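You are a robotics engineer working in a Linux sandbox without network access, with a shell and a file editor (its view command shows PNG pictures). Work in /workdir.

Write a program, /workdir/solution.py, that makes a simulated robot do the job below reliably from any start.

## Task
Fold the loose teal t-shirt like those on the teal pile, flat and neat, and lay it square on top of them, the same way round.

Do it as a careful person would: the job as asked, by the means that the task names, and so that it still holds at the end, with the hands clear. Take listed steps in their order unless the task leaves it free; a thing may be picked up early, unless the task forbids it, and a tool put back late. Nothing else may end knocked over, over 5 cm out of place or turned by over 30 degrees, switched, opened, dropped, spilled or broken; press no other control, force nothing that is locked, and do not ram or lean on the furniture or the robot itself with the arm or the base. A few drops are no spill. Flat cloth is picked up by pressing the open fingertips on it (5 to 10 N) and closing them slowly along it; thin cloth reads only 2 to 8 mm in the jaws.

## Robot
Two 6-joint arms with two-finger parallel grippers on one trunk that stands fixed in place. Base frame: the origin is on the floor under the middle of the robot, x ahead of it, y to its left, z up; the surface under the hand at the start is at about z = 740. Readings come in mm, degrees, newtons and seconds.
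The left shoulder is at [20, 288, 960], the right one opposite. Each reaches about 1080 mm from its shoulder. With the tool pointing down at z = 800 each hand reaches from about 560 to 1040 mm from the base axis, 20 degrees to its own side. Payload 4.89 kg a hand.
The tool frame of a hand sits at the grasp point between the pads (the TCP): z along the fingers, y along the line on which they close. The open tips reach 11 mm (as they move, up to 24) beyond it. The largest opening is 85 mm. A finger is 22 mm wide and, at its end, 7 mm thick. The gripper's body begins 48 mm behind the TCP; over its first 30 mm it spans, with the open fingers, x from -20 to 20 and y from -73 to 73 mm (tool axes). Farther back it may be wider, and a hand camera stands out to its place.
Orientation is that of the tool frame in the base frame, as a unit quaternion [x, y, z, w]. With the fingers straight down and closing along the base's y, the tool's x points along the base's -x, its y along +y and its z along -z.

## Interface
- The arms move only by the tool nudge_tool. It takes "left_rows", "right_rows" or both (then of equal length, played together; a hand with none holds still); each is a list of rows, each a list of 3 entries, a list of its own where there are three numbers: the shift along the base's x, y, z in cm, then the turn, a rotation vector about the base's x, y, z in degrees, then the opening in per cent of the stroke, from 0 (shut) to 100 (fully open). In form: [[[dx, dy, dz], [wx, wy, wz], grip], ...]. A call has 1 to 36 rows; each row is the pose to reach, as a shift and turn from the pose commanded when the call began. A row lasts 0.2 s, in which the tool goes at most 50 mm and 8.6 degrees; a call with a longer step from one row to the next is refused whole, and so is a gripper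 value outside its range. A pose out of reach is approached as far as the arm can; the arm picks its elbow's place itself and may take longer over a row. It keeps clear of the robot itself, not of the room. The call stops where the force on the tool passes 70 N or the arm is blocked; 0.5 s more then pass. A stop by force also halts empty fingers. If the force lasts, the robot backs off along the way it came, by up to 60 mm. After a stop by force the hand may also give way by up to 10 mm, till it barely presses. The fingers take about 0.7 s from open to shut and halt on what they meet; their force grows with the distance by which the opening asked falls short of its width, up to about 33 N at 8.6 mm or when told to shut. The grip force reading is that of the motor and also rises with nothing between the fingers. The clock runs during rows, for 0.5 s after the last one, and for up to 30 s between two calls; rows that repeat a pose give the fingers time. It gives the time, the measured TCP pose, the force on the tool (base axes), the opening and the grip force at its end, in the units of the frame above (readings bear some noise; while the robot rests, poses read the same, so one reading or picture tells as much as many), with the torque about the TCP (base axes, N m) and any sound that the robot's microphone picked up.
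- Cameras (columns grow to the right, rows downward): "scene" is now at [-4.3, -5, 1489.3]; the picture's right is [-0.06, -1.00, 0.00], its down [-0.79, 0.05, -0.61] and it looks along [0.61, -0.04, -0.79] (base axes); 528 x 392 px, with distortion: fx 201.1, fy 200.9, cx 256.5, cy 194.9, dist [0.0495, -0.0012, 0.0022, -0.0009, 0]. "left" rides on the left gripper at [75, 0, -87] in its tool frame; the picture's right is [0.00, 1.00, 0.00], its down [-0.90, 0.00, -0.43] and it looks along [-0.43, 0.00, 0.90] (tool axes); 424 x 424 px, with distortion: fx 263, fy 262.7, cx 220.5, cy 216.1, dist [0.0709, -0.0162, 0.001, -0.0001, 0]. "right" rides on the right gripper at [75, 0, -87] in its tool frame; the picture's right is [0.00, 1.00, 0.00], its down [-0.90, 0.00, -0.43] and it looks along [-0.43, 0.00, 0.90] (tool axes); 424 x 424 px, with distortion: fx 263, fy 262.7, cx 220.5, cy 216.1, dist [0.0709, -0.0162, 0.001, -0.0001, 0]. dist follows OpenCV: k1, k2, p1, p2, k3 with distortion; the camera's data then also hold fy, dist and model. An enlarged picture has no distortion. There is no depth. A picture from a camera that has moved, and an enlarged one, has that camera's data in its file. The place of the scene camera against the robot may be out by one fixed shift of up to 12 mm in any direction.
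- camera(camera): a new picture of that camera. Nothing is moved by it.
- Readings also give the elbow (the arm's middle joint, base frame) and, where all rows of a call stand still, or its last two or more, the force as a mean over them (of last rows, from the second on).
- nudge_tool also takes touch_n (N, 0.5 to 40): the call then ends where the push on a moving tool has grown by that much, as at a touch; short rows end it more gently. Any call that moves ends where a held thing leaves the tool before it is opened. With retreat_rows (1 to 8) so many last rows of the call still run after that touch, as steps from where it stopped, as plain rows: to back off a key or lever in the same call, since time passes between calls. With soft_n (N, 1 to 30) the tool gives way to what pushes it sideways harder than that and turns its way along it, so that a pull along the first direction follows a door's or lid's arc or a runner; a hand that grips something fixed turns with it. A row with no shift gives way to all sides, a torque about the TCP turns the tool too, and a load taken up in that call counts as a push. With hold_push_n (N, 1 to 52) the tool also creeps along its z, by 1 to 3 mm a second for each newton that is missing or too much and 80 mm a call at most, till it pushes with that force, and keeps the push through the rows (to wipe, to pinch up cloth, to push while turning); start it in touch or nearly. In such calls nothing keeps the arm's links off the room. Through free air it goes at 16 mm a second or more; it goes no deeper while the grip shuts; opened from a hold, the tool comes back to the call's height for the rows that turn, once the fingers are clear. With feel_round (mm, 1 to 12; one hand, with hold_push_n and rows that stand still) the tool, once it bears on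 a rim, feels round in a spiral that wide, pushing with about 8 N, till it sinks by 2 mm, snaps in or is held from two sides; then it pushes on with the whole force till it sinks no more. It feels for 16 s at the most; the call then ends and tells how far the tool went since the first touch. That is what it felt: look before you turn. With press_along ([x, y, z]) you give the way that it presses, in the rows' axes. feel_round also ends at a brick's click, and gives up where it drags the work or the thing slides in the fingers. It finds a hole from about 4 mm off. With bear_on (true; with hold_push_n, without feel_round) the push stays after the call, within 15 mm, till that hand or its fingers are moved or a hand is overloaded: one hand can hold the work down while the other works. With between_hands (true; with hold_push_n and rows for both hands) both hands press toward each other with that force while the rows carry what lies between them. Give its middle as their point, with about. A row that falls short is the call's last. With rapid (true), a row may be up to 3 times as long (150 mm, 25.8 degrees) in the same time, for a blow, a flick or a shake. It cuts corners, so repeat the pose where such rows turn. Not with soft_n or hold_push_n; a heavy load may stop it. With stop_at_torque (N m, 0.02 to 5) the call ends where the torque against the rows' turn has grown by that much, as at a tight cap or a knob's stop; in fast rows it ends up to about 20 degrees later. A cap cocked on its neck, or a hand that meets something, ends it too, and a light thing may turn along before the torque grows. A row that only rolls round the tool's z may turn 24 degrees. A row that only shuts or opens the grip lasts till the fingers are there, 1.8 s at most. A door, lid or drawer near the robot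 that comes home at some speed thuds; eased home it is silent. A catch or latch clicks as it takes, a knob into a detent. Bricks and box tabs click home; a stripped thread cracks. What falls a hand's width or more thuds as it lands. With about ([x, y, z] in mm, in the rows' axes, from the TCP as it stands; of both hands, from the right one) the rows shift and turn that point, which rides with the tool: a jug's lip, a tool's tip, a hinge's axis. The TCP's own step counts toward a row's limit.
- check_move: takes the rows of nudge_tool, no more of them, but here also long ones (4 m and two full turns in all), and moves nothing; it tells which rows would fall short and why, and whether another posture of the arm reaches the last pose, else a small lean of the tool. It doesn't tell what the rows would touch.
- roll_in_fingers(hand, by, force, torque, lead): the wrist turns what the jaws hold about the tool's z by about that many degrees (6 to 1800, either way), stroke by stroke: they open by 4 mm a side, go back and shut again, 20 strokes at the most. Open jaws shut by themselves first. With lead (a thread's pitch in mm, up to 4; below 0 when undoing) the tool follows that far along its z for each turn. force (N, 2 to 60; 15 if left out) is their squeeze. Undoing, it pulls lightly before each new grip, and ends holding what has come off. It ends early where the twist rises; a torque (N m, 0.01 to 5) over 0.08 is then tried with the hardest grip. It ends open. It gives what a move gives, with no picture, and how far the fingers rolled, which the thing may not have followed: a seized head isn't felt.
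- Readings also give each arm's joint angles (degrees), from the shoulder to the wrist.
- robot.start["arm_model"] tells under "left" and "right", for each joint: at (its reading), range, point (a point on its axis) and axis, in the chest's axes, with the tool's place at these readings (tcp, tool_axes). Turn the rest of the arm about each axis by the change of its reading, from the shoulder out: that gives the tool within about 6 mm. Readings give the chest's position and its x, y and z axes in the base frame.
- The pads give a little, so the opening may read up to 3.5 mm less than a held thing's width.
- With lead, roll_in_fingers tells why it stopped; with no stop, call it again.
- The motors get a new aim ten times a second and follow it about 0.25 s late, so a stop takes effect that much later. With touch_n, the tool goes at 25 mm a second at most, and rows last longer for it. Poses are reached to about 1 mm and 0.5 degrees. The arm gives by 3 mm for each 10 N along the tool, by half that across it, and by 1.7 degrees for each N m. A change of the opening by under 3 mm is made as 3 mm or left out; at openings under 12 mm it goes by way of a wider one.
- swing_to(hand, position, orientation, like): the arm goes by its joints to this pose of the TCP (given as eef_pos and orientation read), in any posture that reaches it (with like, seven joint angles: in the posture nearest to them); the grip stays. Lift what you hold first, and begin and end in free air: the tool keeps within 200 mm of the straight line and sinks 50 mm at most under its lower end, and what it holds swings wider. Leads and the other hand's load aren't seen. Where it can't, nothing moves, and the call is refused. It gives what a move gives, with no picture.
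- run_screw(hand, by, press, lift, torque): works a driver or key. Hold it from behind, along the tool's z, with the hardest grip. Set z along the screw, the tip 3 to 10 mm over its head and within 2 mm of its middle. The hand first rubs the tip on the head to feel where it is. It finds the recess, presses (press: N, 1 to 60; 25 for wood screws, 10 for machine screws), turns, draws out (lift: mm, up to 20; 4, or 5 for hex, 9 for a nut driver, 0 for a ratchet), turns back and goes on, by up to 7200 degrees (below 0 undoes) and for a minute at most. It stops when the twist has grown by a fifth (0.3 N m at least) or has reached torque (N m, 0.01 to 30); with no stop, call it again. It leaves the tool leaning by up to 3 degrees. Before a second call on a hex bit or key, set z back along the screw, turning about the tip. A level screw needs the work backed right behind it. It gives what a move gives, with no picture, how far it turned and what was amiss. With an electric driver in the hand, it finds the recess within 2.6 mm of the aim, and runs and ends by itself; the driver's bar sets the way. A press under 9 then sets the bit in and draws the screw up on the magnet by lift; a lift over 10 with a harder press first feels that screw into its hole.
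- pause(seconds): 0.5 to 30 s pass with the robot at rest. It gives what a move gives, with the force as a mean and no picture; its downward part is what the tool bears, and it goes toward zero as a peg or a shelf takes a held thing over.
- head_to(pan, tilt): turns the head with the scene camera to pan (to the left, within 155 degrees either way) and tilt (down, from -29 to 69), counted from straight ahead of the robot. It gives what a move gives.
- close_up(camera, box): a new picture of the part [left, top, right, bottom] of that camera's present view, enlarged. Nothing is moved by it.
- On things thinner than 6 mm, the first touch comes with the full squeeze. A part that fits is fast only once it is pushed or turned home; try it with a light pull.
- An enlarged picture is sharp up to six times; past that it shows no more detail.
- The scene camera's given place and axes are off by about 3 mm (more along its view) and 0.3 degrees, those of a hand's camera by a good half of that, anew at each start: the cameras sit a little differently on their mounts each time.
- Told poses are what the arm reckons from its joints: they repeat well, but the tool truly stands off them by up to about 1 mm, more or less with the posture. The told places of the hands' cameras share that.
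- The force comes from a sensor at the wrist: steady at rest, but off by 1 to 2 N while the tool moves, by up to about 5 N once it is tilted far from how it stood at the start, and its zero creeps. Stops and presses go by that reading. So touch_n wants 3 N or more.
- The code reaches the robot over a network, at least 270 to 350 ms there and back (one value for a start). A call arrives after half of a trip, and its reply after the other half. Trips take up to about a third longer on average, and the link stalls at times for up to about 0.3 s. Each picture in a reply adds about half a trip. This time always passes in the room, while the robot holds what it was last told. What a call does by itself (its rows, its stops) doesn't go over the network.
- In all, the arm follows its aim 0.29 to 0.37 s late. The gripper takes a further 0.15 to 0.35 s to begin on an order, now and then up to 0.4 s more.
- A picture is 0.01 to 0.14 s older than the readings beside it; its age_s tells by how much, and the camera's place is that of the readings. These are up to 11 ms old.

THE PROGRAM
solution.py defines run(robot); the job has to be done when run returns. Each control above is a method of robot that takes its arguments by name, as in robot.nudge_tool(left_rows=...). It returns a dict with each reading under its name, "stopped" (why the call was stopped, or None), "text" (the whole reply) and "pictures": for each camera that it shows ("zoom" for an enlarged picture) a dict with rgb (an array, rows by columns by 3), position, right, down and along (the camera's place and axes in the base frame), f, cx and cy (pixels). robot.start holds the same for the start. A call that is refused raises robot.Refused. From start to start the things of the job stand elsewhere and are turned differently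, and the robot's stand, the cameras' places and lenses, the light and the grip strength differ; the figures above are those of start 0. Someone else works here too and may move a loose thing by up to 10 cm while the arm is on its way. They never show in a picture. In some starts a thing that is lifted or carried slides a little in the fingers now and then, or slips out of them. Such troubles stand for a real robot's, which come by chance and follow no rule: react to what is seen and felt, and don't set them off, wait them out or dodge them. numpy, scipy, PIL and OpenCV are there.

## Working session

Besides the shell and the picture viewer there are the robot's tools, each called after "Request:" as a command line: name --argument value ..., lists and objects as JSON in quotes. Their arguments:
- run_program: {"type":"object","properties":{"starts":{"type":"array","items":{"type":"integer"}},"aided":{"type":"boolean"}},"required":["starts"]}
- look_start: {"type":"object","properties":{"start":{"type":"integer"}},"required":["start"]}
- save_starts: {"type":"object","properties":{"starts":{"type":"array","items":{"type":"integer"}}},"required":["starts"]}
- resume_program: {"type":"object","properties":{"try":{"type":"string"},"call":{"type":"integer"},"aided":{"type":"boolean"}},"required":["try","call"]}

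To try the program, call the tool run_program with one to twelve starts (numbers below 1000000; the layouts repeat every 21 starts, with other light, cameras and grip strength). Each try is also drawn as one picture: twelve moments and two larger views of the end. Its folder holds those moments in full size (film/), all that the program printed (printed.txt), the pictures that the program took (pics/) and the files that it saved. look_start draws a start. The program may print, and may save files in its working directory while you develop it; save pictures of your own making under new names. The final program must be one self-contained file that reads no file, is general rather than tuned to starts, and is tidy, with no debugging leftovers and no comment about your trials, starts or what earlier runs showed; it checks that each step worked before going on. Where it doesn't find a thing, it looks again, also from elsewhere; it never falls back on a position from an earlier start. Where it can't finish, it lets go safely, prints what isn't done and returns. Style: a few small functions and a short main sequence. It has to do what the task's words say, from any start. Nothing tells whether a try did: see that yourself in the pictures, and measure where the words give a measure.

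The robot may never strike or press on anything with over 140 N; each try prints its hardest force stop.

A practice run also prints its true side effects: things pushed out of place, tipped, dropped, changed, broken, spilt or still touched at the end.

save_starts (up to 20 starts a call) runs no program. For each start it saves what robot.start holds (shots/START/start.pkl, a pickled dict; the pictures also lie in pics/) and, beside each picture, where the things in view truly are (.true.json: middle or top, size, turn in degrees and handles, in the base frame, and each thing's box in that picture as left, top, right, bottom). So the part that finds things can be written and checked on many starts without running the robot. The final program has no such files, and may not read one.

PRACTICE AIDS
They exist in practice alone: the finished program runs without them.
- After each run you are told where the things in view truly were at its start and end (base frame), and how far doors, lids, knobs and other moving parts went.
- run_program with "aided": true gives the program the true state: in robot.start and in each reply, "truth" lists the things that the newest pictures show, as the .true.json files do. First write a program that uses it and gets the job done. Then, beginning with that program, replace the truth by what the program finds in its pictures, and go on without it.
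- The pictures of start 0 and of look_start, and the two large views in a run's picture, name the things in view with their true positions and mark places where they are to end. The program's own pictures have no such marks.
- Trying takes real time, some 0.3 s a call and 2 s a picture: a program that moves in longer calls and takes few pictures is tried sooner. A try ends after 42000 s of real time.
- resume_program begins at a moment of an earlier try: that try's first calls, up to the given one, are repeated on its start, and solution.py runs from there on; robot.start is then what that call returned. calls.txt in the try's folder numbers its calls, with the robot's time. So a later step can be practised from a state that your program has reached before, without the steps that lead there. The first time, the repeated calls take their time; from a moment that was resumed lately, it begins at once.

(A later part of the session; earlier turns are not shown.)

Request:
run_program --starts '[168,170,171,172,174,177,178,180,182,185,187,188]' --aided true

```text
start 168: the program ran to its end; ended at 186 s after 66 calls; force stops 0; side effects: none; picture: runs/009_start168/film.png
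truly, at the start (base frame, mm): loose teal t-shirt middle [519.0, -47.0, 781.0], its own corners (two of the hem, then the upper outer ends) [[406.0, 40.0, 742.0], [526.0, -30.0, 741.0], [412.0, -90.0, 743.0], [481.0, 50.0, 741.0]], the middle of its top edge [648.0, -103.0, 749.0], 13% lying open; folded teal t-shirt middle [542.0, -496.0, 769.0], turned -72.0 degrees; folded teal t-shirt middle [553.0, -489.0, 749.0], turned -75.0 degrees
truly, at the end (base frame, mm): loose teal t-shirt middle [520.0, -477.0, 790.0], its own corners (two of the hem, then the upper outer ends) [[601.0, -383.0, 780.0], [683.0, -494.0, 787.0], [608.0, -517.0, 794.0], [578.0, -336.0, 781.0]], the middle of its top edge [688.0, -448.0, 781.0], 29% lying open; folded teal t-shirt middle [542.0, -496.0, 769.0], turned -72.0 degrees; grey key cover middle [465.0, 600.0, 747.0], turned 0.0 degrees

start 170: the program ran to its end; ended at 184 s after 65 calls; force stops 0; side effects: none; picture: runs/009_start170/film.png
truly, at the start (base frame, mm): loose teal t-shirt middle [586.0, 104.0, 781.0], its own corners (two of the hem, then the upper outer ends) [[445.0, 125.0, 742.0], [583.0, 122.0, 741.0], [514.0, 14.0, 743.0], [505.0, 171.0, 741.0]], the middle of its top edge [726.0, 118.0, 749.0], 13% lying open; folded teal t-shirt middle [541.0, -251.0, 769.0], turned -94.0 degrees; folded teal t-shirt middle [558.0, -254.0, 749.0], turned -97.0 degrees
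truly, at the end (base frame, mm): loose teal t-shirt middle [542.0, -236.0, 793.0], its own corners (two of the hem, then the upper outer ends) [[678.0, -214.0, 786.0], [638.0, -308.0, 789.0], [626.0, -284.0, 795.0], [691.0, -115.0, 778.0]], the middle of its top edge [710.0, -264.0, 792.0], 29% lying open; folded teal t-shirt middle [541.0, -251.0, 769.0], turned -94.0 degrees

start 171: the program ran to its end; ended at 151 s after 64 calls; force stops 0; side effects: none; picture: runs/009_start171/film.png
truly, at the start (base frame, mm): loose teal t-shirt middle [594.0, -65.0, 781.0], its own corners (two of the hem, then the upper outer ends) [[469.0, 4.0, 742.0], [598.0, -47.0, 741.0], [495.0, -123.0, 743.0], [541.0, 26.0, 741.0]], the middle of its top edge [730.0, -101.0, 749.0], 13% lying open; folded teal t-shirt middle [609.0, -361.0, 769.0], turned -71.0 degrees; folded teal t-shirt middle [620.0, -354.0, 749.0], turned -74.0 degrees
truly, at the end (base frame, mm): loose teal t-shirt middle [477.0, 367.0, 754.0], its own corners (two of the hem, then the upper outer ends) [[424.0, 498.0, 742.0], [522.0, 477.0, 751.0], [589.0, 420.0, 748.0], [508.0, 368.0, 775.0]], the middle of its top edge [490.0, 561.0, 742.0], 27% lying open; folded teal t-shirt middle [609.0, -361.0, 769.0], turned -71.0 degrees
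FAILED Trouble('the pile is not in sight')

start 172: the program ran to its end; ended at 191 s after 69 calls; force stops 0; side effects: none; picture: runs/009_start172/film.png
truly, at the start (base frame, mm): loose teal t-shirt middle [583.0, -109.0, 781.0], its own corners (two of the hem, then the upper outer ends) [[452.0, -52.0, 742.0], [585.0, -91.0, 741.0], [490.0, -177.0, 743.0], [522.0, -24.0, 741.0]], the middle of its top edge [722.0, -131.0, 749.0], 13% lying open; folded teal t-shirt middle [515.0, -434.0, 769.0], turned -68.0 degrees; folded teal t-shirt middle [525.0, -431.0, 749.0], turned -70.0 degrees
truly, at the end (base frame, mm): loose teal t-shirt middle [503.0, -432.0, 793.0], its own corners (two of the hem, then the upper outer ends) [[584.0, -317.0, 781.0], [643.0, -435.0, 788.0], [602.0, -438.0, 796.0], [565.0, -347.0, 800.0]], the middle of its top edge [661.0, -381.0, 781.0], 28% lying open; folded teal t-shirt middle [515.0, -434.0, 769.0], turned -68.0 degrees

start 174: the program ran to its end; ended at 172 s after 61 calls; force stops 0; side effects: none; picture: runs/009_start174/film.png
truly, at the start (base frame, mm): loose teal t-shirt middle [507.0, 25.0, 781.0], its own corners (two of the hem, then the upper outer ends) [[367.0, 51.0, 742.0], [505.0, 43.0, 741.0], [431.0, -62.0, 743.0], [428.0, 95.0, 741.0]], the middle of its top edge [647.0, 34.0, 749.0], 13% lying open; folded teal t-shirt middle [424.0, -448.0, 769.0], turned -83.0 degrees; folded teal t-shirt middle [438.0, -435.0, 749.0], turned -86.0 degrees
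truly, at the end (base frame, mm): loose teal t-shirt middle [410.0, -429.0, 789.0], its own corners (two of the hem, then the upper outer ends) [[532.0, -317.0, 781.0], [568.0, -482.0, 788.0], [487.0, -525.0, 792.0], [478.0, -272.0, 743.0]], the middle of its top edge [568.0, -433.0, 787.0], 30% lying open; folded teal t-shirt middle [424.0, -448.0, 769.0], turned -83.0 degrees

start 177: the program ran to its end; ended at 225 s after 85 calls; force stops 0; side effects: none; picture: runs/009_start177/film.png
truly, at the start (base frame, mm): loose teal t-shirt middle [703.0, -138.0, 781.0], its own corners (two of the hem, then the upper outer ends) [[596.0, -44.0, 742.0], [711.0, -122.0, 741.0], [593.0, -174.0, 743.0], [671.0, -38.0, 741.0]], the middle of its top edge [828.0, -203.0, 749.0], 13% lying open; folded teal t-shirt middle [811.0, -473.0, 769.0], turned -95.0 degrees; folded teal t-shirt middle [827.0, -475.0, 749.0], turned -97.0 degrees
truly, at the end (base frame, mm): loose teal t-shirt middle [793.0, -467.0, 792.0], its own corners (two of the hem, then the upper outer ends) [[938.0, -436.0, 786.0], [886.0, -517.0, 794.0], [848.0, -565.0, 791.0], [882.0, -459.0, 791.0]], the middle of its top edge [974.0, -489.0, 781.0], 29% lying open; folded teal t-shirt middle [803.0, -471.0, 769.0], turned -96.0 degrees

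start 178: the program ran to its end; ended at 201 s after 76 calls; force stops 0; side effects: none; picture: runs/009_start178/film.png
truly, at the start (base frame, mm): loose teal t-shirt middle [647.0, -178.0, 781.0], its own corners (two of the hem, then the upper outer ends) [[505.0, -194.0, 742.0], [640.0, -162.0, 741.0], [600.0, -284.0, 743.0], [552.0, -135.0, 741.0]], the middle of its top edge [779.0, -130.0, 749.0], 13% lying open; folded teal t-shirt middle [658.0, -656.0, 769.0], turned -82.0 degrees; folded teal t-shirt middle [672.0, -642.0, 749.0], turned -85.0 degrees
truly, at the end (base frame, mm): loose teal t-shirt middle [630.0, -663.0, 794.0], its own corners (two of the hem, then the upper outer ends) [[801.0, -562.0, 787.0], [759.0, -680.0, 799.0], [655.0, -673.0, 790.0], [668.0, -587.0, 793.0]], the middle of its top edge [793.0, -643.0, 790.0], 26% lying open; white piano key middle [462.0, 500.0, 746.0], turned -89.0 degrees; white piano key middle [462.0, 550.0, 746.0], turned -89.0 degrees; folded teal t-shirt middle [646.0, -654.0, 769.0], turned -83.0 degrees; grey key cover middle [615.0, 450.0, 747.0], turned 0.0 degrees

start 180: the program ran to its end; ended at 177 s after 62 calls; force stops 0; side effects: none; picture: runs/009_start180/film.png
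truly, at the start (base frame, mm): loose teal t-shirt middle [567.0, -163.0, 781.0], its own corners (two of the hem, then the upper outer ends) [[446.0, -87.0, 742.0], [571.0, -145.0, 741.0], [464.0, -216.0, 743.0], [519.0, -69.0, 741.0]], the middle of its top edge [700.0, -206.0, 749.0], 13% lying open; folded teal t-shirt middle [535.0, -456.0, 769.0], turned -88.0 degrees; folded teal t-shirt middle [552.0, -450.0, 749.0], turned -91.0 degrees
truly, at the end (base frame, mm): loose teal t-shirt middle [520.0, -451.0, 792.0], its own corners (two of the hem, then the upper outer ends) [[687.0, -372.0, 782.0], [648.0, -530.0, 788.0], [629.0, -466.0, 787.0], [560.0, -425.0, 795.0]], the middle of its top edge [689.0, -407.0, 786.0], 30% lying open; grey key cover middle [515.0, 550.0, 747.0], turned 0.0 degrees; folded teal t-shirt middle [534.0, -462.0, 769.0], turned -88.0 degrees

start 182: the program ran to its end; ended at 240 s after 85 calls; force stops 0; side effects: none; picture: runs/009_start182/film.png
truly, at the start (base frame, mm): loose teal t-shirt middle [716.0, -364.0, 781.0], its own corners (two of the hem, then the upper outer ends) [[588.0, -303.0, 742.0], [719.0, -346.0, 741.0], [621.0, -429.0, 743.0], [658.0, -277.0, 741.0]], the middle of its top edge [854.0, -392.0, 749.0], 13% lying open; folded teal t-shirt middle [787.0, -702.0, 769.0], turned -103.0 degrees; folded teal t-shirt middle [803.0, -697.0, 749.0], turned -106.0 degrees
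truly, at the end (base frame, mm): loose teal t-shirt middle [777.0, -692.0, 788.0], its own corners (two of the hem, then the upper outer ends) [[904.0, -710.0, 787.0], [866.0, -775.0, 788.0], [895.0, -741.0, 780.0], [893.0, -663.0, 790.0]], the middle of its top edge [965.0, -729.0, 776.0], 32% lying open; white piano key middle [562.0, 400.0, 746.0], turned -89.0 degrees; white piano key middle [562.0, 450.0, 746.0], turned -89.0 degrees; white piano key middle [562.0, 500.0, 746.0], turned -88.0 degrees; folded teal t-shirt middle [775.0, -703.0, 769.0], turned -106.0 degrees; white piano key middle [562.0, 550.0, 746.0], turned -91.0 degrees

start 185: the program ran to its end; ended at 213 s after 79 calls; force stops 0; side effects: none; picture: runs/009_start185/film.png
truly, at the start (base frame, mm): loose teal t-shirt middle [602.0, -390.0, 781.0], its own corners (two of the hem, then the upper outer ends) [[476.0, -324.0, 742.0], [605.0, -372.0, 741.0], [504.0, -451.0, 743.0], [547.0, -301.0, 741.0]], the middle of its top edge [739.0, -424.0, 749.0], 13% lying open; folded teal t-shirt middle [532.0, -759.0, 769.0], turned -78.0 degrees; folded teal t-shirt middle [544.0, -746.0, 749.0], turned -80.0 degrees
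truly, at the end (base frame, mm): loose teal t-shirt middle [507.0, -757.0, 793.0], its own corners (two of the hem, then the upper outer ends) [[642.0, -671.0, 782.0], [638.0, -755.0, 789.0], [606.0, -779.0, 789.0], [587.0, -749.0, 806.0]], the middle of its top edge [679.0, -715.0, 785.0], 27% lying open; white piano key middle [412.0, 400.0, 746.0], turned -89.0 degrees; white piano key middle [412.0, 350.0, 746.0], turned -89.0 degrees; white piano key middle [412.0, 450.0, 746.0], turned -88.0 degrees; white piano key middle [412.0, 500.0, 746.0], turned -91.0 degrees; grey key cover middle [565.0, 300.0, 747.0], turned 0.0 degrees; white piano key middle [412.0, 550.0, 746.0], turned -91.0 degrees; folded teal t-shirt middle [523.0, -758.0, 769.0], turned -77.0 degrees; red piano case middle [581.0, 532.0, 766.0], turned -90.0 degrees

start 187: the program ran to its end; ended at 176 s after 64 calls; force stops 0; side effects: none; picture: runs/009_start187/film.png
truly, at the start (base frame, mm): loose teal t-shirt middle [574.0, -6.0, 781.0], its own corners (two of the hem, then the upper outer ends) [[450.0, 66.0, 742.0], [578.0, 12.0, 741.0], [473.0, -62.0, 743.0], [523.0, 86.0, 741.0]], the middle of its top edge [709.0, -44.0, 749.0], 13% lying open; folded teal t-shirt middle [545.0, -379.0, 769.0], turned -93.0 degrees; folded teal t-shirt middle [562.0, -380.0, 749.0], turned -96.0 degrees
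truly, at the end (base frame, mm): loose teal t-shirt middle [540.0, -378.0, 794.0], its own corners (two of the hem, then the upper outer ends) [[669.0, -329.0, 781.0], [614.0, -386.0, 793.0], [637.0, -420.0, 780.0], [619.0, -363.0, 794.0]], the middle of its top edge [730.0, -415.0, 779.0], 29% lying open; folded teal t-shirt middle [545.0, -379.0, 769.0], turned -93.0 degrees

start 188: the program ran to its end; ended at 166 s after 60 calls; force stops 0; side effects: none; picture: runs/009_start188/film.png
truly, at the start (base frame, mm): loose teal t-shirt middle [628.0, 133.0, 781.0], its own corners (two of the hem, then the upper outer ends) [[518.0, 224.0, 742.0], [635.0, 150.0, 741.0], [520.0, 93.0, 743.0], [593.0, 232.0, 741.0]], the middle of its top edge [755.0, 72.0, 749.0], 13% lying open; folded teal t-shirt middle [582.0, -285.0, 769.0], turned -85.0 degrees; folded teal t-shirt middle [597.0, -275.0, 749.0], turned -87.0 degrees; grey key cover middle [615.0, 750.0, 747.0], turned 0.0 degrees
truly, at the end (base frame, mm): loose teal t-shirt middle [570.0, -275.0, 792.0], its own corners (two of the hem, then the upper outer ends) [[697.0, -190.0, 781.0], [656.0, -309.0, 790.0], [689.0, -315.0, 785.0], [645.0, -250.0, 785.0]], the middle of its top edge [765.0, -263.0, 781.0], 30% lying open; folded teal t-shirt middle [582.0, -285.0, 769.0], turned -85.0 degrees
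```

```bash
cd /workdir; ls dev; wc -l dev/core.py
```

```text
__pycache__
core.py
core_v5.py
core_v6.py
core_v8.py
core_v9.py
crop.py
devrun.py
edit.py
exp1.py
geo.py
lib.py
m.sh
meas.py
mock.py
mont.py
pick.py
t1.py
t2.py
t3.py
t4.py
t5.py
topv.py
1099 dev/core.py
```

```bash
cd /workdir/dev; sed -n 1,520p core.py
```

```text
"""Unfold the loose t-shirt, fold it like those on the pile and lay it on top of them.

Lengths are in mm and angles in degrees, in the robot's base frame. A hand's pose is the
vector [x, y, z, lean toward x, lean toward y, yaw, opening].
"""
from collections import namedtuple
from contextlib import suppress
from itertools import product

import cv2
import numpy as np
from scipy import ndimage
from scipy.spatial import cKDTree
from scipy.spatial.transform import Rotation

SIDE = {"left": 1, "right": -1}
OTHER = {"left": "right", "right": "left"}
DOWN = Rotation.from_quat([0, 1, 0, 0])
STROKE = 85.0
GRIP_DEPTH = 18.0
EMPTY = 0.7
TABLE_Z = 740.0
PILE_Z = TABLE_Z + 37
CELL = 2.5

# The shirt's pattern: (along, across), along counted from the collar toward the hem.
LENGTH, HALF_BODY = 700.0, 232.0
CUFF = np.array([190.0, 365.0])
HALF_OUTLINE = np.array([[30, 0], [26, 45], [12, 77], [26, 91], [69, 210], CUFF, [309, 283], [289, 240], [LENGTH, HALF_BODY]])
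OUTLINE = np.vstack([HALF_OUTLINE, HALF_OUTLINE[:0:-1] * [1, -1]])
FOLD, CROSS_FOLD = 125.0, 391.0
FOLDED_LENGTH = 364.0
PILE_SIZE = np.array([372.0, 286.0])
SHOULDER_HOLD = np.array([53.0, FOLD])
CORNER_HOLD = np.array([LENGTH - 16, HALF_BODY - 25])

Table = namedtuple("Table", "near far right left")


class Trouble(Exception):
    """A step did not work."""


class Slip(Trouble):
    """The cloth left a hand."""


def trace(*what, **data):
    pass


# ---------------------------------------------------------------- plane geometry

def unit(angle):
    return np.array([np.cos(np.radians(angle)), np.sin(np.radians(angle))])


def bearing(vector):
    return np.degrees(np.arctan2(vector[1], vector[0]))


def wrap(angle, period=360):
    return (angle + period / 2) % period - period / 2


def box(start, end, width):
    return np.array([[start, -width / 2], [end, -width / 2], [end, width / 2], [start, width / 2]])


class Frame(namedtuple("Frame", "origin angle")):
    """A place and direction on the table."""

    @property
    def axes(self):
        return np.array([unit(self.angle), unit(self.angle + 90)])

    def world(self, points):
        return np.asarray(points) @ self.axes + self.origin

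    def local(self, points):
        return (np.asarray(points) - self.origin) @ self.axes.T


# ---------------------------------------------------------------- arm model

def pose(xy, z, lean=(0, 0), yaw=0, opening=0):
    return np.array([xy[0], xy[1], z, lean[0], lean[1], yaw, opening], float)


def rotation(poses):
    zero = np.zeros_like(poses[..., 0])
    lean = Rotation.from_rotvec(np.stack([poses[..., 4], -poses[..., 3], zero], -1), degrees=True)
    return lean * Rotation.from_rotvec(np.stack([zero, zero, poses[..., 5]], -1), degrees=True) * DOWN


def shoulder(hand):
    return np.array([60.0, 420.0 * SIDE[hand], 960.0])


def arm_shape(hand, poses):
    """For each pose: whether the joints reach it, and spheres (middles, radii) that cover the arm."""
    side, base, up = SIDE[hand], shoulder(hand), np.array([0, 0, 1.0])
    tcp, gap = poses[:, :3], poses[:, 6:] / 2
    tx, ty, tz = np.moveaxis(rotation(poses).as_matrix(), -1, 0)
    wrist = tcp - 242 * tz
    out = wrist - base
    radius = np.hypot(out[:, 0], out[:, 1])
    heading = np.arctan2(out[:, 1], out[:, 0]) + side * np.arcsin(131 / np.maximum(radius, 131))
    ahead = np.stack([np.cos(heading), np.sin(heading), 0 * heading], -1)
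    inward = side * np.cross(ahead, up)
    link = side * np.cross(inward, tz)
    bend = np.linalg.norm(link, axis=1)
    link /= np.maximum(bend, 1e-6)[:, None]
    forward, rise = ((out - 100 * link) * ahead).sum(1), (out - 100 * link)[:, 2]
    span = np.hypot(forward, rise)
    pitch = np.arctan2(forward, rise) - np.arccos(np.clip((span ** 2 + 425 ** 2 - 392 ** 2) / (850 * span), -1, 1))
    elbow = base + 425 * (np.sin(pitch)[:, None] * ahead + np.cos(pitch)[:, None] * up)
    roll = np.degrees(np.arctan2(-(ty * link).sum(1), -(tx * link).sum(1)))
    unwound = abs(roll - poses[:, 5] + np.degrees(heading)) < 120
    reached = (radius > 190) & (span > 170) & (span < 800) & (bend > 0.35) & (abs(roll) < 168) & unwound
    knuckle = wrist - 100 * link
    parts = [(base - 100 * up + 0 * tcp, base + 10 * up, 70, 3), (base + 60 * inward, base + 165 * inward, 74, 3),
             (base + 138 * inward, elbow + 138 * inward, 58, 11), (elbow, elbow + 165 * inward, 74, 4),
             (elbow, knuckle - 127 * inward, 48, 11), (knuckle - 145 * inward, knuckle, 50, 5),
             (knuckle - 25 * link, wrist, 50, 4), (wrist - 28 * tz, tcp - 90 * tz, 47, 6),
             (tcp - 97 * tz + 45 * tx, tcp - 100 * tz + 81 * tx, 24, 2)]
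    for finger in (ty, -ty):
        parts += [(tcp - 70 * tz + (40 + 0.35 * gap) * finger, tcp - 38 * tz + (16 + gap) * finger, 21, 3),
                  (tcp - 20 * tz + (6 + gap) * finger, tcp + (8 - gap / 4) * tz + (4 + gap) * finger, 14, 3)]
    middles = [a + (b - a) * t for a, b, _, count in parts for t in np.linspace(0, 1, count)]
    return reached, np.stack(middles, 1), np.array([r for _, _, r, count in parts for _ in range(count)], float)


def least_gap(middles, radii, others, other_radii):
    square = (middles ** 2).sum(-1)[:, :, None] + (others ** 2).sum(-1)[:, None] - 2 * middles @ others.transpose(0, 2, 1)
    return (np.sqrt(np.maximum(square, 0)) - radii[:, None] - other_radii).min((1, 2))


def allowed(hand, poses, table):
    """Which poses the arm reaches while clear of the table and of what stands around it."""
    reached, middles, radii = arm_shape(hand, poses)
    x, y, z = np.moveaxis(middles, -1, 0)
    over_table = (x + radii > table.near) & (radii > 22) & (radii < 60)
    hits = over_table & (z - radii < TABLE_Z + 18)
    hits |= over_table & (y + radii > table.left + 110) & (z - radii < np.where(x > table.near + 380, 1060, 810))
    hits |= (y - radii < table.right + 12) | (x + radii > table.far - 15)
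    hits |= (np.hypot(x + 30, y) < radii + 110) | ((x - radii < 205) & (z - radii < 790))
    return reached & ~hits.any(1) & (least_gap(middles[:, :12], radii[:12], middles[:, 32:], radii[32:]) > 35)


def arm_gap(hand, poses, other_pose):
    """For each pose, the free distance to the other arm."""
    return least_gap(*arm_shape(hand, poses)[1:], *arm_shape(OTHER[hand], other_pose[None])[1:])


LEANS = np.array([tilt * unit(way) for tilt in range(6, 98, 6) for way in range(0, 360, 20)])


def leaned(hand, wanted, table, other_pose=None, beyond=0):
    """The pose with the least extra lean that brings the TCP, or a point beyond it, to the place; or None."""
    for extra in (np.zeros((1, 2)), LEANS[:72], LEANS[72:]):
        poses = np.tile(wanted, (len(extra), 1))
        poses[:, 3:5] += extra
        poses[:, :3] -= rotation(poses).apply([0, 0, beyond])
        poses = poses[allowed(hand, poses, table)]
        if len(poses) and other_pose is not None:
            poses = poses[arm_gap(hand, poses, other_pose) > 25]
        if len(poses):
            return poses[0]
    return None


def grip_point(hand_pose):
    return hand_pose[:3] + rotation(hand_pose).apply([0, 0, GRIP_DEPTH])


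def steps_between(start, goal, speed):
    """Rows of poses that lead both hands in a straight line from their start to their goal."""
    count = int(np.ceil(max(max(np.linalg.norm((goal[h] - start[h])[:3]) / (0.2 * speed), np.linalg.norm((goal[h] - start[h])[3:6]) / 8,
                                np.degrees((rotation(goal[h]) * rotation(start[h]).inv()).magnitude()) / 7.5, 1) for h in SIDE)))
    return [{h: start[h] + (goal[h] - start[h]) * i / count for h in SIDE} for i in range(1, count + 1)]


def tip_reach(opening):
    """How far the fingertips stand beyond the TCP."""
    return 24 - 57 * (1 - np.sqrt(1 - (max(opening / 2 - 5, 0) / 57) ** 2))


# ---------------------------------------------------------------- robot

class Rig:
    """The robot, moved by absolute poses."""

    def __init__(self, robot):
        self.robot = robot
        self.readings = dict(robot.start)
        self.table = None
        self.holding = set()
        self.poses = {hand: pose((0, 0), 0, opening=self.width(hand)) for hand in SIDE}
        self.note(robot.start)

    def width(self, hand):
        return self.readings[hand + "_gripper_width"]

    def note(self, reply):
        self.readings.update(reply)
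        for hand, old in self.poses.items():
            turn = Rotation.from_quat(self.readings[hand + "_orientation"])
            along = turn.apply([0, 0, 1])
            lean = np.degrees(np.arccos(np.clip(-along[2], -1, 1))) * unit(bearing(along))
            place = self.readings[hand + "_eef_pos"]
            new = pose(place, place[2], lean, old[5], old[6])
            new[5] -= (rotation(new).inv() * turn).as_rotvec(degrees=True)[2]
            self.poses[hand] = new

    def shifted(self, hand, by=(0, 0, 0), opening=None):
        new = self.poses[hand].copy()
        new[:3] += by
        new[6] = new[6] if opening is None else opening
        return new

    def plan(self, legs, speed):
        """Rows of poses along straight legs, leaning the tools where the arms need it."""
        rows, now = [], dict(self.poses)
        for leg in legs:
            start, goal = dict(now), {**now, **leg}
            for hand in leg:
                goal[hand] = self.fitted(hand, goal[hand])
            pieces = int(max(np.linalg.norm((goal[h] - start[h])[:3]) for h in leg) // 130) + 1
            for piece in range(1, pieces + 1):
                stop = {h: start[h] + (goal[h] - start[h]) * piece / pieces for h in SIDE}
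                for hand in leg:
                    stop[hand] = self.fitted(hand, stop[hand], stop[OTHER[hand]])
                rows += steps_between(now, stop, speed)
                now = stop
        return rows

    def fitted(self, hand, wanted, other_pose=None, beyond=0):
        found = leaned(hand, wanted, self.table, other_pose, beyond)
        if found is None and other_pose is not None:
            found = leaned(hand, wanted, self.table, None, beyond)
        if found is None:
            raise Trouble(f"the {hand} hand cannot reach {wanted[:3].round()}")
        return found

    def send(self, rows, hands, **options):
        """Send up to 36 rows of absolute poses to the arms; gives why they were stopped, if they were."""
        for hand in hands:
            now, path = self.poses[hand], np.array([row[hand] for row in rows])
            turns = (rotation(path) * rotation(now).inv()).as_rotvec(degrees=True)
            options[hand + "_rows"] = [[((p[:3] - now[:3]) / 10).tolist(), turn.tolist(), float(np.clip(100 * p[6] / STROKE, 0, 100))]
                                       for p, turn in zip(path, turns)]
        reply = self.robot.nudge_tool(**options)
        self.poses.update({hand: rows[-1][hand] for hand in hands})
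        self.note(reply)
        trace("play", rig=self, reply=reply)
        stopped = reply["stopped"] or ""
        slipped = "left the tool" in stopped
        lost = {hand for hand in self.holding if self.width(hand) < (1.4 if slipped and hand + " hand" in stopped else EMPTY)}
        self.holding -= lost
        if lost:
            raise Slip(f"the cloth slipped from the {' and '.join(sorted(lost))} hand")
        return "" if slipped else stopped

    def play(self, rows, hands):
        """Go through any number of rows, passing over a few that fall short on the way."""
        skips = 0
        while rows:
            batch, rows = rows[:36], rows[36:]
            stopped = self.send(batch, hands)
            errors = [max(np.linalg.norm((self.poses[h] - row[h])[:6]) for h in hands) for row in batch]
            if errors[-1] > 15:
                rows, skips = batch[np.argmin(errors) + 1:] + rows, skips + 1
                if stopped or not rows or skips > 6:
                    raise Trouble(f"a move was cut short ({stopped or 'out of reach'})")
                rows = steps_between(self.poses, rows[0], 235) + rows[1:]

    def move(self, *legs, speed=235, rest=0):
        """Go through legs, each a dict of goal poses by hand, and then rest for some rows."""
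        rows = self.plan(legs, speed)
        self.play(rows + rows[-1:] * rest, [h for h in SIDE if any(h in leg for leg in legs)])

    def feel(self, leg, force):
        """Go slowly along a short leg till the push or pull has grown by a force."""
        self.send(self.plan([leg], 25)[:36], list(leg), touch_n=force)

    def shut(self, hands, press=None, least=1.0):
        """Close the fingers on cloth, pressing them on the table meanwhile if asked."""
        shares = (1, 0) if press else (0,)
        rows = [{h: self.shifted(h, opening=self.poses[h][6] * share) for h in hands} for share in shares]
        self.send(rows, hands, **({"hold_push_n": press, "press_along": [0, 0, -1]} if press else {}))
        self.holding |= {hand for hand in hands if self.width(hand) >= least}
        return self.holding >= set(hands)

    def picture(self, camera):
        picture = self.robot.camera(camera=camera)["pictures"][camera]
        return Sight(picture, self.poses)


# ---------------------------------------------------------------- seeing

def project(picture, points):
    """Pixel columns and rows of points; far outside the picture for those behind the camera."""
    axes = np.array([picture["right"], picture["down"], picture["along"]], np.float32)
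    x, y, depth = np.moveaxis((np.float32(points) - np.float32(picture["position"])) @ axes.T, -1, 0)
    x, y = x / np.maximum(depth, 1), y / np.maximum(depth, 1)
    k1, k2, p1, p2, _ = (float(k) for k in picture.get("dist", np.zeros(5)))
    r2 = np.minimum(x * x + y * y, 4)
    scale = 1 + k1 * r2 + k2 * r2 * r2
    column = picture["f"] * (x * scale + 2 * p1 * x * y + p2 * (r2 + 2 * x * x)) + picture["cx"]
    row = picture.get("fy", picture["f"]) * (y * scale + p1 * (r2 + 2 * y * y) + 2 * p2 * x * y) + picture["cy"]
    return np.float32(np.where(depth > 1, column, -99)), np.float32(row)


def robot_mask(picture, poses):
    """The pixels that the arms may cover."""
    height, width = picture["rgb"].shape[:2]
    columns, rows = np.meshgrid(np.arange(1.5, width, 4), np.arange(1.5, height, 4))
    x, y = (columns - picture["cx"]) / picture["f"], (rows - picture["cy"]) / picture["f"]
    k1, k2 = picture.get("dist", np.zeros(5))[:2]
    scale = 1
    for _ in range(3):
        r2 = (x * x + y * y) / scale ** 2
        scale = 1 + k1 * r2 + k2 * r2 * r2
    rays = np.stack([x, y, scale], -1) @ np.array([picture["right"], picture["down"], picture["along"]])
    rays = np.float32(rays / np.linalg.norm(rays, axis=-1, keepdims=True))
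    covered = np.zeros(x.shape, bool)
    for hand in SIDE:
        _, middles, radii = arm_shape(hand, poses[hand][None])
        offsets = middles[0] - picture["position"]
        square = (offsets ** 2).sum(1) - radii ** 2
        outside = square > 500
        covered |= (rays @ np.float32(offsets[outside].T) > np.sqrt(square[outside])).any(-1)
    return cv2.resize(np.uint8(covered) * 255, (width, height)) > 40


class Sight:
    """A picture sorted into teal cloth (1), other things (-1) and what the arms hide (0)."""

    def __init__(self, picture, poses):
        self.picture = picture
        red, green, blue = cv2.split(np.log(cv2.GaussianBlur(np.float32(picture["rgb"]), (0, 0), 0.8) + 3))
        free = ~robot_mask(picture, poses)
        teal = (green - red - 0.8 * abs(blue - green - 0.03) > 0.2) & free
        teal = cv2.morphologyEx(np.uint8(teal), cv2.MORPH_OPEN, np.ones((3, 3), np.uint8))
        cloth = ndimage.binary_fill_holes(cv2.morphologyEx(teal, cv2.MORPH_CLOSE, np.ones((5, 5), np.uint8)))
        self.cloth = np.float32(np.where(cloth, 1, -1) * free)
        self.warmth = np.float32(np.where(free, red - blue, np.nan))
        self.orange = np.float32(cloth & free & (red - green > 0.5) & (red - blue > 0.9))
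        self.cream = np.float32(cloth & free & (abs(red - green) < 0.2) & (green > np.median(green[teal > 0]) + 0.45)
                                if teal.any() else teal)

    def at(self, layer, points):
        """The layer's values at a grid of points."""
        return cv2.remap(getattr(self, layer), *project(self.picture, points), cv2.INTER_LINEAR)


def grid(xs, ys, z):
    return np.stack(np.broadcast_arrays(np.float32(xs)[:, None], np.float32(ys)[None], np.float32(z)), -1)


def find_table(sight):
    """The rectangle along whose sides the wood's warm colour changes most."""
    xs, ys = np.arange(100, 1400, 5), np.arange(-1300, 900, 5)
    points = grid(xs, ys, TABLE_Z)
    warmth = np.where(sight.at("cloth", points) < -0.99, sight.at("warmth", points), np.nan)
    along_x = np.nan_to_num(np.clip(np.roll(warmth, 2, 0) - np.roll(warmth, -2, 0), -0.5, 0.5))
    along_y = np.nan_to_num(np.clip(np.roll(warmth, 2, 1) - np.roll(warmth, -2, 1), -0.5, 0.5))
    far, near, sides = along_x.cumsum(1), abs(ndimage.uniform_filter1d(along_x, 9, 1)).cumsum(1), along_y.cumsum(0)
    best = (0, None)
    for depth in range(140, 149, 2):
        ends = near[:-depth] + far[depth:]
        side = sides[depth:] - sides[:-depth]
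        for width in range(238, 250, 2):
            score = ends[:, width:] - ends[:, :-width] + side[:, width:] - side[:, :-width] - 0.6 * width
            i, j = np.unravel_index(score.argmax(), score.shape)
            if best[1] is None or score[i, j] > best[0]:
                best = (score[i, j], Table(xs[i], xs[i + depth], ys[j], ys[j + width]))
    trace("table", best)
    return best[1]


class Plan:
    """What some pictures show on a level plane over the table."""

    def __init__(self, sights, table, z, agree=False):
        self.corner = np.array([table.near - 100.0, table.right - 20.0])
        self.points = grid(np.arange(self.corner[0], table.far + 60, CELL),
                           np.arange(self.corner[1], table.left + 130, CELL), z)
        self.sights = sights
        votes = np.array([sight.at("cloth", self.points) for sight in sights])
        nearness = np.array([((self.points - np.float32(s.picture["position"])) ** 2).sum(-1) / 1e5 for s in sights]) ** -4
        self.weights = abs(votes) * nearness + 1e-12
        self.weights /= self.weights.sum(0)
        vote = (votes * self.weights).sum(0)
        self.bare = (votes < -0.3).any(0) if agree else vote < -0.05
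        self.cloth = (vote > 0.05) & ~self.bare

    def spots(self, layer):
        """Where a colour of the print shows."""
        return sum(s.at(layer, self.points) * w for s, w in zip(self.sights, self.weights)) > 0.5

    def places(self, mask):
        return np.argwhere(mask) * CELL + self.corner

    def inside(self, polygon, margin=0):
        cells = np.int32(np.round((np.asarray(polygon) - self.corner)[:, ::-1] / CELL))
        mask = cv2.fillPoly(np.zeros(self.cloth.shape, np.uint8), [cells], 1)
        if margin:
            cv2.polylines(mask, [cells], True, int(margin > 0), int(2 * abs(margin) / CELL))
        return mask > 0

    def leave_out(self, polygon, margin):
        """Forget the cloth within a polygon, and all but the largest piece outside it."""
        labels, count = ndimage.label(self.cloth & ~self.inside(polygon, margin))
        sizes = np.bincount(labels.ravel(), minlength=2)[1:]
        if sizes.max() * CELL ** 2 < 2500:
            raise Trouble("the loose shirt is not in sight")
        self.cloth = labels == sizes.argmax() + 1
        return self

    def rim(self):
        """Where the cloth is seen to end."""
        return self.cloth & ~ndimage.binary_erosion(self.cloth) & ndimage.binary_dilation(self.bare, iterations=2)

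    def edge(self):
        return self.places(self.rim())

    def fit(self, outline, frame, scales=(60, 40, 25, 15, 10, 8), edge=None):
        """Move a frame till the outline, given in that frame, lies on the cloth's edge."""
        samples, normals = [], []
        for a, b in zip(outline, np.roll(outline, -1, 0)):
            count = int(np.linalg.norm(b - a) // 3) + 1
            samples += list(np.linspace(a, b, count, endpoint=False))
            normals += [unit(bearing(b - a) + 90)] * count
        samples, normals, edge = np.array(samples), np.array(normals), self.edge() if edge is None else edge
        tree, middle = cKDTree(samples), samples.mean(0)
        for scale in np.repeat(scales, 3):
            seen = frame.local(edge)
            distance, nearest = tree.query(seen)
            normal, arm = normals[nearest], seen - middle
            slopes = np.c_[normal, (arm[:, 0] * normal[:, 1] - arm[:, 1] * normal[:, 0]) / 200]
            weighted = slopes.T / (1 + (distance / scale) ** 2) ** 2
            step = np.linalg.solve(weighted @ slopes + np.eye(3), weighted @ ((seen - samples[nearest]) * normal).sum(1))
            frame = Frame(frame.world(middle + step[:2]), frame.angle + np.degrees(step[2] / 200))
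            frame = Frame(frame.world(-middle), frame.angle)
        return frame

    def misfit(self, polygon, margin):
        """The areas (cm2) of cloth well outside a polygon and of bare ground well inside it."""
        return np.array([(self.cloth & ~self.inside(polygon, margin)).sum(),
                         (self.bare & self.inside(polygon, -margin)).sum()]) * CELL ** 2 / 100


HALF_FOLDED = np.array([[153, 0], [155, 45], [168, 72], [152, 90], [146, 138], [-179, 138]])
FOLDED = np.vstack([HALF_FOLDED, HALF_FOLDED[:0:-1] * [1, -1]])


def find_prints(plan):
    """For each print that shows whole, the frame of a folded shirt that bears it."""
    labels, count = ndimage.label(ndimage.binary_closing(plan.spots("orange"), iterations=3))
    cream, found = plan.places(plan.spots("cream")), []
    for label in np.flatnonzero(np.bincount(labels.ravel())[1:] * CELL ** 2 > 3500) + 1:
        field = plan.places(ndimage.binary_fill_holes(labels == label))
        middle = field.mean(0)
        up = np.linalg.eigh(np.cov(field.T))[1][:, 0]
        around = cream[np.linalg.norm(cream - middle, axis=1) < 140] - middle
        up = up if (around @ up).sum() < 0 else -up
        found.append(Frame(middle + 18 * up, bearing(up)))
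    return found


def find_pile(plan, near=None):
    """The pile's frame (at its middle, pointing to the collar), or None."""
    best = (0.5, None)
    for guess in find_prints(plan):
        if near is None or np.linalg.norm(guess.origin - near) < 160:
            frame = plan.fit(FOLDED, guess, (20, 12, 8, 5))
            band = plan.inside(frame.world(FOLDED), 14) & ~plan.inside(frame.world(FOLDED), -14)
            share = (band & plan.rim()).sum() * CELL / (2 * PILE_SIZE.sum())
            trace("pile", guess, frame, share)
            if share > best[0]:
                best = (share, frame)
    return best[1]


def corner_near(plan, point, inset):
    """Where to pinch the cloth's corner at a point, and the bearing from the corner into the cloth."""
    cloth = plan.places(plan.cloth)
    inward = bearing(cloth[np.linalg.norm(cloth - point, axis=1) < 50].mean(0) - point)
    return point + inset * unit(inward), inward


def find_tip(plan):
    """The point of a heap that sticks out most on the side facing the robot."""
    depth = ndimage.distance_transform_edt(plan.cloth) * CELL
    beyond = ndimage.distance_transform_edt(depth < min(32, depth.max() * 0.9)) * CELL
    places = plan.places(plan.cloth)
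    score = beyond[plan.cloth] - 0.4 * places[:, 0]
    best = (score > score.max() - 8) & (np.linalg.norm(places - places[score.argmax()], axis=1) < 40)
    return places[best].mean(0)


def find_lowest(sights, top):
    """Where to take the lowest corner of the cloth that hangs from a point."""
    offsets, heights = np.arange(-150, 151, 5), np.arange(PILE_Z + 20, top[2] - 250, 5)
    points = np.array([grid(top[0] + offsets, top[1] + offsets, z) for z in heights])
    votes = np.array([sight.at("cloth", points.reshape(len(heights), -1, 3)) for sight in sights])
    solid = ((votes > 0.3).sum(0) >= 2) & (votes > -0.3).all(0)
    labels, count = ndimage.label(solid.reshape(points.shape[:3]), np.ones((3, 3, 3)))
    if not count:
        raise Trouble("the hanging shirt is not in sight")
    cloth = points[labels == np.bincount(labels.ravel())[1:].argmax() + 1]
    lowest = cloth[cloth[:, 2] < cloth[:, 2].min() + 6].mean(0)
    around = cloth[np.linalg.norm(cloth - lowest, axis=1) < 25].mean(0)
    return np.array([*(lowest[:2] + around[:2]) / 2, lowest[2] + 20], float)


def upright_view(sight, layer, poses):
    """A layer on the upright plane through both hands: 5 mm a cell, downward and from the left hand to the right."""
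```

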